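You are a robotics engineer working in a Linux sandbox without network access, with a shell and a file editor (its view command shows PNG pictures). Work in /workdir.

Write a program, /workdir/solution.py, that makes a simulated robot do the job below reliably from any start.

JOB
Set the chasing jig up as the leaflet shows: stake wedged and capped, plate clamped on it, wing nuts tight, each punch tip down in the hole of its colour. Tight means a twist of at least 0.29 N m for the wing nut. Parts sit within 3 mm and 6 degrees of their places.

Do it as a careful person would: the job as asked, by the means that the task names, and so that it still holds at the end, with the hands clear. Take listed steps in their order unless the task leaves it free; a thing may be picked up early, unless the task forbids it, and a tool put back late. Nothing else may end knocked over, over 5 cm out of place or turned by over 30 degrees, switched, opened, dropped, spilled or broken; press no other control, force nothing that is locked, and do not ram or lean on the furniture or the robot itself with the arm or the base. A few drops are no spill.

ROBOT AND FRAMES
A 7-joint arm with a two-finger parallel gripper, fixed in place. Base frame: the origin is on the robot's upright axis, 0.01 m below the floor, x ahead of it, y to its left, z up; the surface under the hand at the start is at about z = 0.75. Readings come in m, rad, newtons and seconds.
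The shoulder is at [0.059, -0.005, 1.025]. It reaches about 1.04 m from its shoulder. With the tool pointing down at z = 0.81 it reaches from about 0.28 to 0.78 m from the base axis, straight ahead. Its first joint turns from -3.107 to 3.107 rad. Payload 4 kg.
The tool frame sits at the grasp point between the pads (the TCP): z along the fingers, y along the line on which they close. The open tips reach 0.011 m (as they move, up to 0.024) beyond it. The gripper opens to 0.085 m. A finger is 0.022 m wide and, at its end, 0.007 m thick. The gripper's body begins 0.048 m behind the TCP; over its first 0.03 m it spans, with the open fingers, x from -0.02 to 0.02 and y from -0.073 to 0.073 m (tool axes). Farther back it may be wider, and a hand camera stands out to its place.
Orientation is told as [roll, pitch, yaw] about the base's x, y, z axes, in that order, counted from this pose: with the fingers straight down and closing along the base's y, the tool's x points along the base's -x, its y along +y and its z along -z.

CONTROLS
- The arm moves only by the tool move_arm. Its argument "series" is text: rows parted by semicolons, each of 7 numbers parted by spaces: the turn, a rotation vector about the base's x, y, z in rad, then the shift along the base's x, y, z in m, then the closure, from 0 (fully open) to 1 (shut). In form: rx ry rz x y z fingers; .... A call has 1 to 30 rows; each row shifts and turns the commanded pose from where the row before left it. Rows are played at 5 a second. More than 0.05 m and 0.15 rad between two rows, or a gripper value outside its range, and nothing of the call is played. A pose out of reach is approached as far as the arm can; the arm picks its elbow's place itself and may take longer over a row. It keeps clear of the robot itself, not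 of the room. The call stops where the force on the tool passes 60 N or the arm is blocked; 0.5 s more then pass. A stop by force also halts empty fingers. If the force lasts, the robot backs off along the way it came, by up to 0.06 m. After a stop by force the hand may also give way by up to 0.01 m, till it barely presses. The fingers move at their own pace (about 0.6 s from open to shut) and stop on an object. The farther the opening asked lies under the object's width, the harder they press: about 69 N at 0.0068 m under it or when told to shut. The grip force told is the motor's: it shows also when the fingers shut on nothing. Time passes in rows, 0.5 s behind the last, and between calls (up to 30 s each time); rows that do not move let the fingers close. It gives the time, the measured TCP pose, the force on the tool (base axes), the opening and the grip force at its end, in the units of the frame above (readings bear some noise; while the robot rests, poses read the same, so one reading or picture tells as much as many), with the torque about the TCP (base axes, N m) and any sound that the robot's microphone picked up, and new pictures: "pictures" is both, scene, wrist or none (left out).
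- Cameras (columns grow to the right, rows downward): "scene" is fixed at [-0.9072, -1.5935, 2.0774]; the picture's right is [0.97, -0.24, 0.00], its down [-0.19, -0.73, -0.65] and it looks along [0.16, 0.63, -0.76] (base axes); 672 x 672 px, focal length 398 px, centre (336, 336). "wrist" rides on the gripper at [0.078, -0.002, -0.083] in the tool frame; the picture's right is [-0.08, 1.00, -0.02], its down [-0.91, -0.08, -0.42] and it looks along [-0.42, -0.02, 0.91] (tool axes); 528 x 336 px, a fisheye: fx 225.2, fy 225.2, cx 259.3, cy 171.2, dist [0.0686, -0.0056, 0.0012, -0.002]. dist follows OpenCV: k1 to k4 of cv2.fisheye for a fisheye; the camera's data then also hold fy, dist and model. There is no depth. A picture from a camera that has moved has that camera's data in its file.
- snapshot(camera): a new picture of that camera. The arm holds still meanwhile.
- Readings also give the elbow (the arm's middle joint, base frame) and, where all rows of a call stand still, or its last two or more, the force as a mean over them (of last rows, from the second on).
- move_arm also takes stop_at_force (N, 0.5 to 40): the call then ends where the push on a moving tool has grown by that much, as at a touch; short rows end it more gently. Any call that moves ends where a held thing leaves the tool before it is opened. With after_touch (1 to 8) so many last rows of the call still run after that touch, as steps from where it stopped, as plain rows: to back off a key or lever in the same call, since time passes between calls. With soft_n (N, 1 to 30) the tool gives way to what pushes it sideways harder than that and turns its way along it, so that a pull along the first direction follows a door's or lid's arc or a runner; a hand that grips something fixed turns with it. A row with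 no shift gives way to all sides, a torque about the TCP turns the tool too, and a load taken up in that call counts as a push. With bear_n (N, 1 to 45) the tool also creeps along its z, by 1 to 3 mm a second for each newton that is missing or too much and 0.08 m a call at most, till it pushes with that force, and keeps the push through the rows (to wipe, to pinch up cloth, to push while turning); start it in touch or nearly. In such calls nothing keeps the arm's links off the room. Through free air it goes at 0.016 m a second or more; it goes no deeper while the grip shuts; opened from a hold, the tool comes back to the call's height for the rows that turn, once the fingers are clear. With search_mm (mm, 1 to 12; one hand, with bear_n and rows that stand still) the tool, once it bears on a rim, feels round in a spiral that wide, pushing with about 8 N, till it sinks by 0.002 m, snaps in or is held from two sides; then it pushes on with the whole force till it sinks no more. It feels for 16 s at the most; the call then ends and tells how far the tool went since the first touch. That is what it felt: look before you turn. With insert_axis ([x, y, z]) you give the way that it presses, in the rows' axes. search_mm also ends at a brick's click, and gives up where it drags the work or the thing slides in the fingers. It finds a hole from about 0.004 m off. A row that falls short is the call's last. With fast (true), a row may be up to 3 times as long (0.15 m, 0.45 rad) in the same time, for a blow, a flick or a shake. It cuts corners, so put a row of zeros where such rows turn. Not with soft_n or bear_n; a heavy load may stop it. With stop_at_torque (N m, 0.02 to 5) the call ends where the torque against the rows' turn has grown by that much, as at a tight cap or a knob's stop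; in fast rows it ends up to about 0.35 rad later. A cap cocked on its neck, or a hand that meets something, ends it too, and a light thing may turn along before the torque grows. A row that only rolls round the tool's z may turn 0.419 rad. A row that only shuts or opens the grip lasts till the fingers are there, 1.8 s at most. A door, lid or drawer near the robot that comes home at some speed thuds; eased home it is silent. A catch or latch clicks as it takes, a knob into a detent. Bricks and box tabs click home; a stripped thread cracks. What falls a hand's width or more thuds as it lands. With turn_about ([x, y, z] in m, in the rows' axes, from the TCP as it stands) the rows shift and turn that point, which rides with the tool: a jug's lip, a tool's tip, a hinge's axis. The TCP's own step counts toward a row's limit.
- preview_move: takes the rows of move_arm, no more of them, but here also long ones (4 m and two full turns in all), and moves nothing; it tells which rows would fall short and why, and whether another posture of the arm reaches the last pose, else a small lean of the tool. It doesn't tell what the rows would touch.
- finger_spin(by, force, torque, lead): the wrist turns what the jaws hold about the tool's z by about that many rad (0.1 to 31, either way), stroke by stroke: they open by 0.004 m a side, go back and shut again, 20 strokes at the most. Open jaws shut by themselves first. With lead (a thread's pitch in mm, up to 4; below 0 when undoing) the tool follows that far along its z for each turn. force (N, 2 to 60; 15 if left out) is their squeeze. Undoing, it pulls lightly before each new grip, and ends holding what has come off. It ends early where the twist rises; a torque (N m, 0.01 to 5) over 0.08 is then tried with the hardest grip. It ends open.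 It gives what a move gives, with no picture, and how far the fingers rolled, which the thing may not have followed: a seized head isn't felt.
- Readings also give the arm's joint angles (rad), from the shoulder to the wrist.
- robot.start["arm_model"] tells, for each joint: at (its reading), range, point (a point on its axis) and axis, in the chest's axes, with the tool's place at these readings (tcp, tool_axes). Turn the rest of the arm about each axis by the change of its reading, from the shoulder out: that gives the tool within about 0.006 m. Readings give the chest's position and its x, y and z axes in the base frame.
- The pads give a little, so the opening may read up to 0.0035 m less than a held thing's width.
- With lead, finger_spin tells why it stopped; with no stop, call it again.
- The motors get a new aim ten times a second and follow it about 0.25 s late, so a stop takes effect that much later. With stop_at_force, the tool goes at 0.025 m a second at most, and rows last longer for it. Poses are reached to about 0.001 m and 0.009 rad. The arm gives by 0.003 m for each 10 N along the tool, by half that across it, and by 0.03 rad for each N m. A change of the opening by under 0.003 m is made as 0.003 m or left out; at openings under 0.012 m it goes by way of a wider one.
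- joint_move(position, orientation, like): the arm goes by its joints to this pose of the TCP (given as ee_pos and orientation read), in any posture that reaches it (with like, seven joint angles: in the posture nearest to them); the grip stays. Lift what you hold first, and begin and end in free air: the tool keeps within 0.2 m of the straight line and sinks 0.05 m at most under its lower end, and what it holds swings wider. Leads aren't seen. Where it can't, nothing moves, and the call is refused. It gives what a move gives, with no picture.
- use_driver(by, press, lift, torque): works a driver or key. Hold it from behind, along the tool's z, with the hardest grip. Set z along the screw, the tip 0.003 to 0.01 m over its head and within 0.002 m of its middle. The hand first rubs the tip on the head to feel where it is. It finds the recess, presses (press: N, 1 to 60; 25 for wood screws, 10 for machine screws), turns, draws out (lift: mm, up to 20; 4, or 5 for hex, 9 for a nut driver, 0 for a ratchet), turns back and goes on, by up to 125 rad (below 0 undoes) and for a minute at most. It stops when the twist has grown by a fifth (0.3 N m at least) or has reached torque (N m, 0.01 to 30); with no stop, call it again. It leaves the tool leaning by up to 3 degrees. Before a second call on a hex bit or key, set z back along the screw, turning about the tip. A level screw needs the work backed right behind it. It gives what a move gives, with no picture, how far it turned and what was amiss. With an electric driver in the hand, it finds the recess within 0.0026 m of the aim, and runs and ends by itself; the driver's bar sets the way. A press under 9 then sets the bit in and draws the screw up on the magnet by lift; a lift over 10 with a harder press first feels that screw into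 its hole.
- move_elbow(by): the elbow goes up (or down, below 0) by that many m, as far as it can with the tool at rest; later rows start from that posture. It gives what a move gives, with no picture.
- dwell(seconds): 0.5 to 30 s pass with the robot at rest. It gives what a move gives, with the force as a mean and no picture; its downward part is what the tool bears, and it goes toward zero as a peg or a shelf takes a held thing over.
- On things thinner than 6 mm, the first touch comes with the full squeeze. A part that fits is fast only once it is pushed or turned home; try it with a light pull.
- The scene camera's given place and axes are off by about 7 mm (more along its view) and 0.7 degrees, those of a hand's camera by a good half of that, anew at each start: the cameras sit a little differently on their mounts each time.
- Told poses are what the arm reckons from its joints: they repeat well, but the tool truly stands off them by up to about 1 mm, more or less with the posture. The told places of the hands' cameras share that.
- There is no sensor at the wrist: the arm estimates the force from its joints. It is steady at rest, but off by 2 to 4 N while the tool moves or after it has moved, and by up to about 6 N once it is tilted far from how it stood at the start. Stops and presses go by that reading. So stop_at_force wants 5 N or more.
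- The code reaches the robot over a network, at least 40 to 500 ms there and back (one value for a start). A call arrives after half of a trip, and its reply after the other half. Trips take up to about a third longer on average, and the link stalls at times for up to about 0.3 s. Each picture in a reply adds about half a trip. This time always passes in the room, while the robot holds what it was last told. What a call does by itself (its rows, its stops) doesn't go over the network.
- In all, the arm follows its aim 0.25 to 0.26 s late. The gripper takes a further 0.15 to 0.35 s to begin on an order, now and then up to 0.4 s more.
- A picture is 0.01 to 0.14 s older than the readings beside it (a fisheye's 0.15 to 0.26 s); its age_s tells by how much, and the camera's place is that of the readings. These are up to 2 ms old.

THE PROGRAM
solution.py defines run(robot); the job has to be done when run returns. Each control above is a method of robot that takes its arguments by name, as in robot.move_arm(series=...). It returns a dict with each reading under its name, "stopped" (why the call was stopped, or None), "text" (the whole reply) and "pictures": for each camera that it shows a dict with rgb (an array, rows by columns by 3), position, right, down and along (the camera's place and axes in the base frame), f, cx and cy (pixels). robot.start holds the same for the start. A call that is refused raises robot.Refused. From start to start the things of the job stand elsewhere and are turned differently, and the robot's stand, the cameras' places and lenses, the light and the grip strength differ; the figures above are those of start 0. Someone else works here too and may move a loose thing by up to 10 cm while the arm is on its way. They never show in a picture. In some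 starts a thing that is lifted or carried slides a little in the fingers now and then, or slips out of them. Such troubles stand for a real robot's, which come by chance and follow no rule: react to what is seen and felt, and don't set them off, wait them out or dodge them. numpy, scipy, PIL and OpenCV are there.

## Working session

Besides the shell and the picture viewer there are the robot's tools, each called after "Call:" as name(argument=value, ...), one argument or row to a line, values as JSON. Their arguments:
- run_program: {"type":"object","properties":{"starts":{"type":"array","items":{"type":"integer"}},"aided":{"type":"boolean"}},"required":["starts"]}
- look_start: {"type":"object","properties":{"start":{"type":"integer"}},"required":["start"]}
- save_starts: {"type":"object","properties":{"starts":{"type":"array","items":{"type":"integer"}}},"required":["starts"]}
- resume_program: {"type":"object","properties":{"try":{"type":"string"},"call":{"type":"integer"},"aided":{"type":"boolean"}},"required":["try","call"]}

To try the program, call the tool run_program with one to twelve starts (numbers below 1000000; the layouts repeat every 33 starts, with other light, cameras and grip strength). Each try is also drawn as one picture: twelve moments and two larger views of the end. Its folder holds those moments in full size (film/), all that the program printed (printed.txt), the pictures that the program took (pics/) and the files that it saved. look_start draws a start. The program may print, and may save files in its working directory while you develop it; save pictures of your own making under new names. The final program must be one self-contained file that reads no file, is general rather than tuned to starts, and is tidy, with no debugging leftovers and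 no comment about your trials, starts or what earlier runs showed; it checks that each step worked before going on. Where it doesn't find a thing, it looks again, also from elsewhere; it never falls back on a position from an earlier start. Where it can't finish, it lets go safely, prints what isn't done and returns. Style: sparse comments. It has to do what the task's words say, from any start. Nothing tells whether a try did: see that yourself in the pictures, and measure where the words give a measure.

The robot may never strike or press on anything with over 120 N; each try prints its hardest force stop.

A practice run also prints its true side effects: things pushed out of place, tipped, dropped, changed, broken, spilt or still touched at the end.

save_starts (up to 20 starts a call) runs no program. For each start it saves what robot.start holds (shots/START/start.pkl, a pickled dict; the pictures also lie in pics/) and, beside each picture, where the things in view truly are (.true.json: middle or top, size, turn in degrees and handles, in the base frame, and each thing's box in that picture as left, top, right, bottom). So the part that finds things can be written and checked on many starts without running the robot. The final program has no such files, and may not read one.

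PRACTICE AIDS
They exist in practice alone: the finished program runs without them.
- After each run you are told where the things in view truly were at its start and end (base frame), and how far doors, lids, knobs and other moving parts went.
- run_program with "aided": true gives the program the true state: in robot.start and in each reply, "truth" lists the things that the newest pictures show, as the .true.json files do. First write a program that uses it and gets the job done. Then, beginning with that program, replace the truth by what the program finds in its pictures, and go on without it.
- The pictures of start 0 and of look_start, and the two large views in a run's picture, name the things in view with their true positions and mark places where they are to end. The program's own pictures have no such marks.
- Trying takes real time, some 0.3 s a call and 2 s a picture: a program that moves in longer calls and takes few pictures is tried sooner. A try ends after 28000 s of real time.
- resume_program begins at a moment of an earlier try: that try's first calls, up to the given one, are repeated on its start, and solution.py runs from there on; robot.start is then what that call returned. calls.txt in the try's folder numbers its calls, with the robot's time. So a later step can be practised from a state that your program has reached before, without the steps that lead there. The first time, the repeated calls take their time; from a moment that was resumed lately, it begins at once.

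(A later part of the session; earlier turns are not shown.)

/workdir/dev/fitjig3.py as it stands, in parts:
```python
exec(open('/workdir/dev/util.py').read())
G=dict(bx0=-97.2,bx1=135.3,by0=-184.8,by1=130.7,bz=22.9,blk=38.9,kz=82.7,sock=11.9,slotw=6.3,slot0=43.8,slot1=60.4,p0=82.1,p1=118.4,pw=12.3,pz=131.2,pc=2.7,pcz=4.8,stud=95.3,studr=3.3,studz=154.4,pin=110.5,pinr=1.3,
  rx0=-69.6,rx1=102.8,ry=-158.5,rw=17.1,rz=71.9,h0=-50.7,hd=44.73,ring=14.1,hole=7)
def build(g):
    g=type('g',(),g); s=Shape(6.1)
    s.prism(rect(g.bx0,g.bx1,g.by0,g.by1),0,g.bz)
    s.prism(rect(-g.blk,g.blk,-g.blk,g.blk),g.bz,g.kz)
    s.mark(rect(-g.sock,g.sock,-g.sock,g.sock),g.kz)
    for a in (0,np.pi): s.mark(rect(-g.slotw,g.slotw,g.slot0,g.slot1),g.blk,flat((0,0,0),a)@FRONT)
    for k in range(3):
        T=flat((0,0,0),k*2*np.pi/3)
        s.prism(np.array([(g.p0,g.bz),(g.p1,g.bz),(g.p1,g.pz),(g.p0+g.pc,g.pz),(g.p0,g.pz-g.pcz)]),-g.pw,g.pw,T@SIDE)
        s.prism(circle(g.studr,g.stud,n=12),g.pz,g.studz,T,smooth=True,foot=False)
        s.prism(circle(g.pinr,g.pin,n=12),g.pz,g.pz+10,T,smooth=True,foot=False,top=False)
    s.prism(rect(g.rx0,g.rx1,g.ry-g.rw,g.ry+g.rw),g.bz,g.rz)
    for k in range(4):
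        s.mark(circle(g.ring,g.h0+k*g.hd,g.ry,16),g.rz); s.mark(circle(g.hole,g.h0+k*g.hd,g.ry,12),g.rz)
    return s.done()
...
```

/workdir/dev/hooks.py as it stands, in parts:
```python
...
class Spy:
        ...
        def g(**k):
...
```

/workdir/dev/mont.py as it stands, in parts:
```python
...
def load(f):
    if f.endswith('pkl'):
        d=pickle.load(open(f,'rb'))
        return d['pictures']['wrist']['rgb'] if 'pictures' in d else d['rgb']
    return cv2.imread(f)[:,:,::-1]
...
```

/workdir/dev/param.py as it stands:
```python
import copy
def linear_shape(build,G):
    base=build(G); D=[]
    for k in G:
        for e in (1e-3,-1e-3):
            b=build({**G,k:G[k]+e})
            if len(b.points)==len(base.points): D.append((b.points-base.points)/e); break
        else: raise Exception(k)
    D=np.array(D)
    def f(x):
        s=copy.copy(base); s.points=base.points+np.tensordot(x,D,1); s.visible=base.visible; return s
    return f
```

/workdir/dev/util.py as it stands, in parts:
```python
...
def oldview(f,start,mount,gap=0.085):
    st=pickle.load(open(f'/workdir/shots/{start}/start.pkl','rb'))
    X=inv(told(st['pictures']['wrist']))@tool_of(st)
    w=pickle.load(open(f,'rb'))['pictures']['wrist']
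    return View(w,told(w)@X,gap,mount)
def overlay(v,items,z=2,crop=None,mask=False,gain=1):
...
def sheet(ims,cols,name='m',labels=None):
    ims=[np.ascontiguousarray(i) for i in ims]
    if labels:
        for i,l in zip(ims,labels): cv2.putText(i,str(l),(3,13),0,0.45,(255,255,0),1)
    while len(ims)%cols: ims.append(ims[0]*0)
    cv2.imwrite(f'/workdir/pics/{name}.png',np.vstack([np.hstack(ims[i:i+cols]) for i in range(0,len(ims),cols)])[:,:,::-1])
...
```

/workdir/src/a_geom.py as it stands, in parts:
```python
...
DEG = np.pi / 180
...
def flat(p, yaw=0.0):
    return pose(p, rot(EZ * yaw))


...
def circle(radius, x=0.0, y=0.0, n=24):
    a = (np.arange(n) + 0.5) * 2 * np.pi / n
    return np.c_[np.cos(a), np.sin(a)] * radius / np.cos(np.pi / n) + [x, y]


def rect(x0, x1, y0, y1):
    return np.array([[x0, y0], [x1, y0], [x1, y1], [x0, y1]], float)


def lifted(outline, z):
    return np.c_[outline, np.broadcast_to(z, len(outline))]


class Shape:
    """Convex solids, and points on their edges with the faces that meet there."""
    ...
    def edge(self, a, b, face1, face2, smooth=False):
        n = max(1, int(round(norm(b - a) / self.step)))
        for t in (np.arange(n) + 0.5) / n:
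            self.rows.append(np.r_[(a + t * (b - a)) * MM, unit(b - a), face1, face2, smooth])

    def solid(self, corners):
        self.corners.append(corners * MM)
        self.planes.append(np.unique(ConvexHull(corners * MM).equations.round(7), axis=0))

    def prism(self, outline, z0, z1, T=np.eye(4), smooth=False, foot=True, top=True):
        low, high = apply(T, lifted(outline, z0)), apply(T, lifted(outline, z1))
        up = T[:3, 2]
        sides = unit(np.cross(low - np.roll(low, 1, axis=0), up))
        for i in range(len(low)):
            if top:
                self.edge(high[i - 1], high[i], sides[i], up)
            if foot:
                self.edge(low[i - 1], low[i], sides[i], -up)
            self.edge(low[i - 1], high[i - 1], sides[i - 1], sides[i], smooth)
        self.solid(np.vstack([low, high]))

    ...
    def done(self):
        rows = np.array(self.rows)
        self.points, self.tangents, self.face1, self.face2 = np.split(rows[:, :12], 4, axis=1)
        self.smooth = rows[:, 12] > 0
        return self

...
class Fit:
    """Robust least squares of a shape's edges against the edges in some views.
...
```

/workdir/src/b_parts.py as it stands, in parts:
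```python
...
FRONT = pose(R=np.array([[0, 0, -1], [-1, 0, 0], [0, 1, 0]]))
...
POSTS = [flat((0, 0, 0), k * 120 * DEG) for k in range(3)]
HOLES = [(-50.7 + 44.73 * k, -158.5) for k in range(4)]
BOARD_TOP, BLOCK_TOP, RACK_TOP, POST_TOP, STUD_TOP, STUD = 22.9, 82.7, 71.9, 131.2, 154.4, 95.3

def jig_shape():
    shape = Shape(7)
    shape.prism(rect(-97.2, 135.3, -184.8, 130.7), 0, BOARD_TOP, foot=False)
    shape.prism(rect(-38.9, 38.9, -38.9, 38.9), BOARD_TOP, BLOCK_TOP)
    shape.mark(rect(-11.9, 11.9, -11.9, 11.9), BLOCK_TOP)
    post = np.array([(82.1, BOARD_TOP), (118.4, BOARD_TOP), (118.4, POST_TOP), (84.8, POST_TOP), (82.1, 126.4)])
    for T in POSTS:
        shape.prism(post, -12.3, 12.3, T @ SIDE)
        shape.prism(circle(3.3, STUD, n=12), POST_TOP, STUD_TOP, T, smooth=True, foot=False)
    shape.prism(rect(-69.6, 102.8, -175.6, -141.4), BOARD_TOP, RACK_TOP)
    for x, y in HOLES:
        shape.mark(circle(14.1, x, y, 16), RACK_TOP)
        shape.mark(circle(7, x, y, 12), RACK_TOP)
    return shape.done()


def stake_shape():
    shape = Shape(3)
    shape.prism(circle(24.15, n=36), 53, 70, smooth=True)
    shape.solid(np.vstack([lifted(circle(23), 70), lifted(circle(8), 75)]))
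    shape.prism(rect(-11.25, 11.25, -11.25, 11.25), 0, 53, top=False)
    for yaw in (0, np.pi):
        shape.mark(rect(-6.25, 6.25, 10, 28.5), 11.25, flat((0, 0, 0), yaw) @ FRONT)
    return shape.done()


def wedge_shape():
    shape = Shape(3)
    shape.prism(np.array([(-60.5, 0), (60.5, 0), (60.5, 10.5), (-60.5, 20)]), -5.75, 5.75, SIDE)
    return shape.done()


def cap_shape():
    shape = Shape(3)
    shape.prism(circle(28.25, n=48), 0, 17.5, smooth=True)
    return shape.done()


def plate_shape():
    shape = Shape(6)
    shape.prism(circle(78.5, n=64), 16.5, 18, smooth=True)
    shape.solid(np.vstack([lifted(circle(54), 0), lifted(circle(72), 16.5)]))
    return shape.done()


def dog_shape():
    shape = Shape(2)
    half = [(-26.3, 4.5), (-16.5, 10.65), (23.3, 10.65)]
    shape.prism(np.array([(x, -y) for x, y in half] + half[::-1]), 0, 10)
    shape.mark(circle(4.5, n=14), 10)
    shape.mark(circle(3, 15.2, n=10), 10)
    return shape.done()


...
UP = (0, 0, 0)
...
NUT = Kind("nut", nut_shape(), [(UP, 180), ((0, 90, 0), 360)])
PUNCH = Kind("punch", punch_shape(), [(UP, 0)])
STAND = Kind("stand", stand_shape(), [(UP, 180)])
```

View /workdir/pics/m.png

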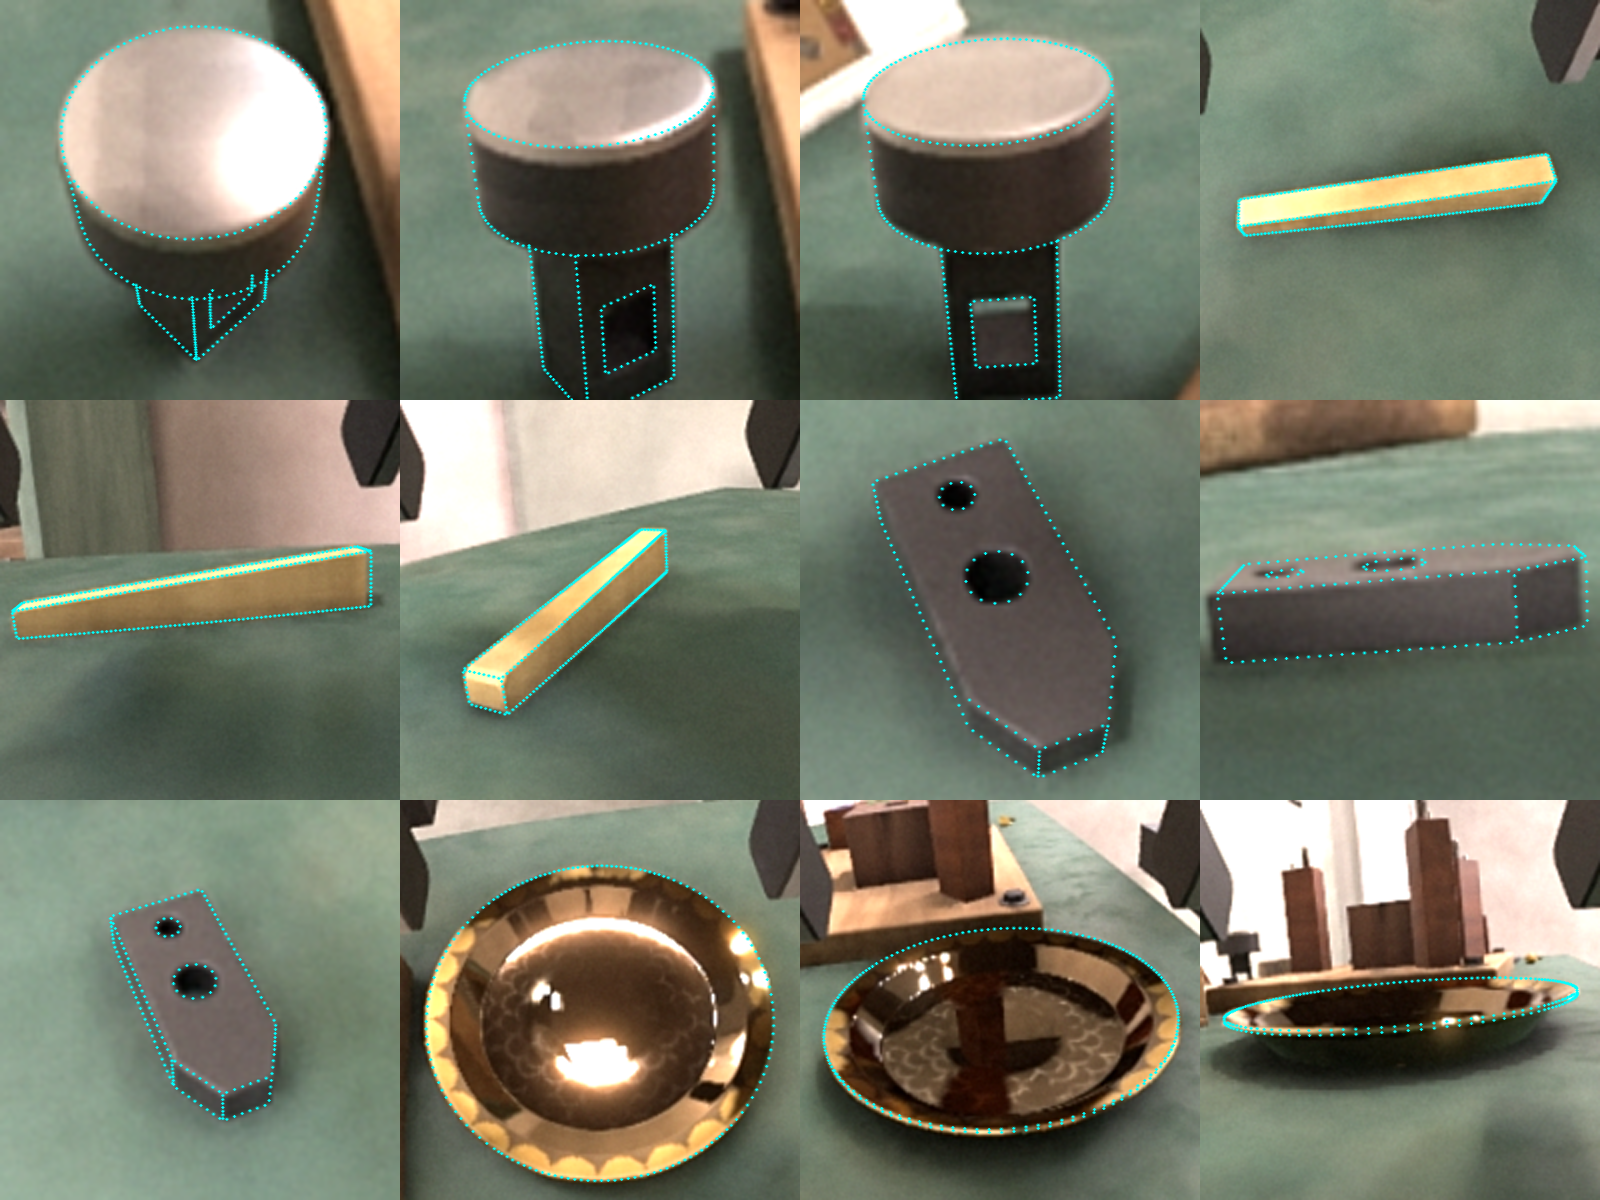

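```bash
cd /workdir && sed -i 's/sock=11.9,/sock=10.2,socky=12,/; s/rect(-g.sock,g.sock,-g.sock,g.sock)/rect(-g.sock,g.sock,-g.socky,g.socky)/' dev/fitjig3.py && python3 dev/fitjig3.py | tail -n1 | cut -c130-260
python3 - <<'EOF'
s=open('/workdir/src/a_geom.py').read()
s=s.replace('''                self.edge(high[i - 1], high[i], sides[i], up)
''','''                self.edge(high[i - 1], high[i], sides[i], up, smooth)
''').replace('''                self.edge(low[i - 1], low[i], sides[i], -up)
''','''                self.edge(low[i - 1], low[i], sides[i], -up, smooth)
''')
open('/workdir/src/a_geom.py','w').write(s)
s=open('/workdir/src/b_parts.py').read()
for a,b in (('(-50.7 + 44.73 * k, -158.5)','(-50.6 + 44.7 * k, -158.3)'),('22.9, 82.7, 71.9, 131.2, 154.4, 95.3','23.1, 82.4, 71.9, 131.1, 154.5, 95.3'),
 ('rect(-97.2, 135.3, -184.8, 130.7), 0, BOARD_TOP, foot=False','rect(-96.7, 134.8, -184.1, 130.1), 0, BOARD_TOP'),('rect(-11.9, 11.9, -11.9, 11.9)','rect(-10, 10, -12, 12)'),
 ('(82.1, BOARD_TOP), (118.4, BOARD_TOP), (118.4, POST_TOP), (84.8, POST_TOP), (82.1, 126.4)','(82.2, BOARD_TOP), (118.1, BOARD_TOP), (118.1, POST_TOP), (84.6, POST_TOP), (82.2, 126)'),
 ('circle(3.3, STUD','circle(3.1, STUD'),('rect(-69.6, 102.8, -175.6, -141.4)','rect(-69.4, 102.7, -175.5, -141.1)'),('circle(14.1','circle(14.2'),('circle(7, x','circle(6.8, x'),
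 ('''circle(24.15, n=36), 53, 70, smooth=True)
    shape.solid(np.vstack([lifted(circle(23), 70), lifted(circle(8), 75)]))
    shape.prism(rect(-11.25, 11.25, -11.25, 11.25), 0, 53, top=False)''','''circle(24, n=36), 51, 73.2, smooth=True)
    shape.prism(rect(-10, 10, -11.6, 11.6), 0, 51, top=False)'''),('rect(-6.25, 6.25, 10, 28.5), 11.25','rect(-6.5, 6.5, 10.8, 29.2), 10'),
 ('(60.5, 10.5), (-60.5, 20)]), -5.75, 5.75','(60.5, 9.8), (-60.5, 19.2)]), -5.8, 5.8'),('circle(28.25, n=48), 0, 17.5','circle(28.2, n=48), 0, 16.3'),
 ('circle(78.5, n=64), 16.5, 18','circle(79.2, n=64), 17, 18.4'),('lifted(circle(54), 0), lifted(circle(72), 16.5)','lifted(circle(52), 0), lifted(circle(76), 17)'),
 ('[(-26.3, 4.5), (-16.5, 10.65), (23.3, 10.65)]','[(-25.7, 4.6), (-15.3, 10.5), (22.9, 10.5)]'),('half[::-1]), 0, 10)','half[::-1]), 0, 9.8)'),('circle(4.5, n=14), 10','circle(4.2, n=14), 9.8'),('circle(3, 15.2, n=10), 10','circle(2.6, 15.3, n=10), 9.8')):
    assert a in s,a
    s=s.replace(a,b)
s=s.replace("def stake_shape():\n    shape = Shape(3)","def stake_shape():\n    shape = Shape(2)")
open('/workdir/src/b_parts.py','w').write(s)
EOF
cat > dev/o.py <<'EOF'
exec(open('/workdir/dev/util.py').read())
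x=pickle.load(open('dev/j4.pkl','rb')); mount=x[5:11].copy()
def VV(*n): return [oldview(f'runs/004_start4/snap_{k}.pkl',4,mount) for k in n]
V=VV('nut0','nut1','nut2'); rest=NUT.rests[1][0]
F=Fit(V,lambda x,v:(NUT.shape,flat(x[:3],x[3])@rest,1,mount),[.351,-.173,.741,-196*DEG],[.003,.003,.001,.05],[5,4,3,2,2,2]); print(F.x,F.x[3]/DEG,F.quality)
T=flat(F.x[:3],F.x[3])@rest
ims=[overlay(v,[(NUT.shape,T,1)],5,(T[:3,3],40),gain=1.3) for v in V]
v=VV('punch0')[0]
ims.append(overlay(v,[(PUNCH.shape,flat([.485,y,.747]),1) for y in (-.24,-.197)]+[(STAND.shape,flat([.485,-.175,.741],-89*DEG),1)],2.5,([.485,-.2,.8],80)))
sheet(ims,4)
EOF
python3 dev/o.py
```

```text
: (82.5, 0.5), 'sock': (9.8, 0.1), 'socky': (11.8, 0.1), 'slotw': (6.2, 0.2), 'slot0': (44.0, 0.2), 'slot1': (60.4, 0.2), 'p0': (82
[ 0.3513 -0.1732  0.7411 -3.42  ] -195.95105865330828 0.5603448275862069
```

View /workdir/pics/m.png

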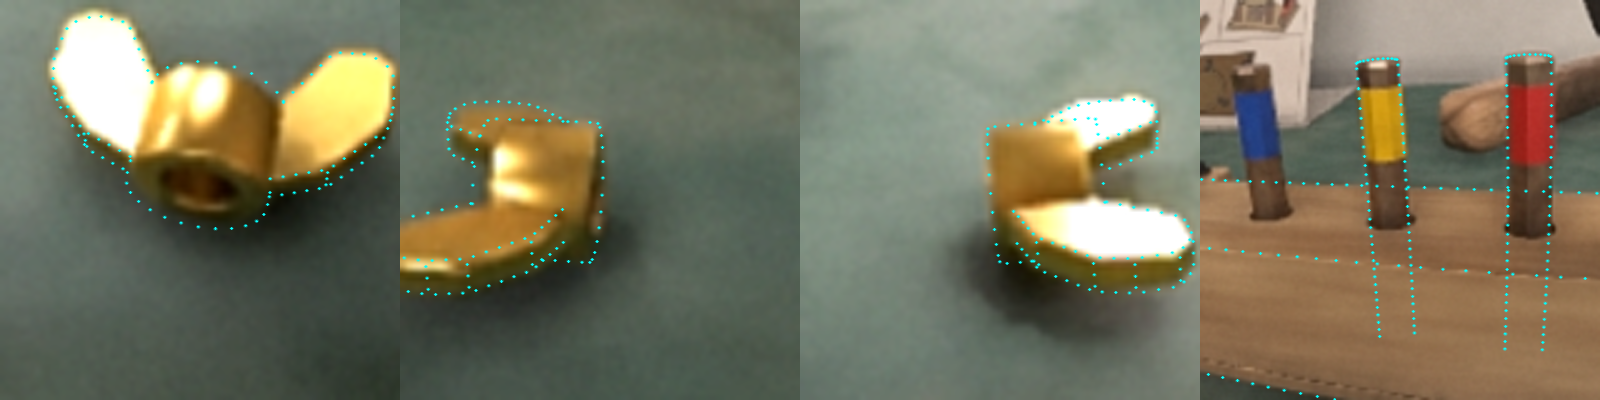

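```bash
cd /workdir && cat > dev/o.py <<'EOF'
exec(open('/workdir/dev/util.py').read()); exec(open('/workdir/dev/param.py').read())
x=pickle.load(open('dev/j4.pkl','rb')); mount=x[5:11].copy()
def VV(*n): return [oldview(f'runs/004_start4/snap_{k}.pkl',4,mount) for k in n]
V=VV('nut0','nut1','nut2'); rest=NUT.rests[1][0]
W=[(6.8, 2), (13.5, 4.5), (18.5, 10), (19.4, 14), (18.8, 18.5), (16, 20.2), (12, 19.7), (6.8, 10.5)]
G=dict(r=7.2,h=10.5,t=1.7); G.update({f'{c}{i}':w[k] for i,w in enumerate(W) for k,c in enumerate('yz')})
def nut(g):
    s=Shape(1.01); s.prism(circle(g['r']),0,g['h'],smooth=True)
    for yaw in (0,np.pi): s.prism(np.array([(g[f'y{i}'],g[f'z{i}']) for i in range(8)]),-g['t'],g['t'],flat(UP,yaw)@FRONT,smooth=True)
    return s.done()
cb=linear_shape(nut,G)
F=Fit(V,lambda x,v:(cb(x[4:]),flat(x[:3],x[3])@rest,1,mount),[.351,-.173,.741,-196*DEG]+[0]*len(G),[.003,.003,.0005,.05]+[.7]*len(G),[4,3,2,2,2]); print(F.x[:4],F.quality,{k:round(float(a+G[k]),1) for k,a in zip(G,F.x[4:])})
EOF
python3 dev/o.py
```

```text
[ 0.351  -0.173   0.7414 -3.423 ] 0.6317073170731707 {'r': 7.3, 'h': 10.6, 't': 1.7, 'y0': 6.8, 'z0': 3.0, 'y1': 13.0, 'z1': 5.7, 'y2': 18.5, 'z2': 10.2, 'y3': 19.0, 'z3': 14.0, 'y4': 18.8, 'z4': 18.4, 'y5': 16.1, 'z5': 19.8, 'y6': 11.8, 'z6': 19.0, 'y7': 6.7, 'z7': 10.7}
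```

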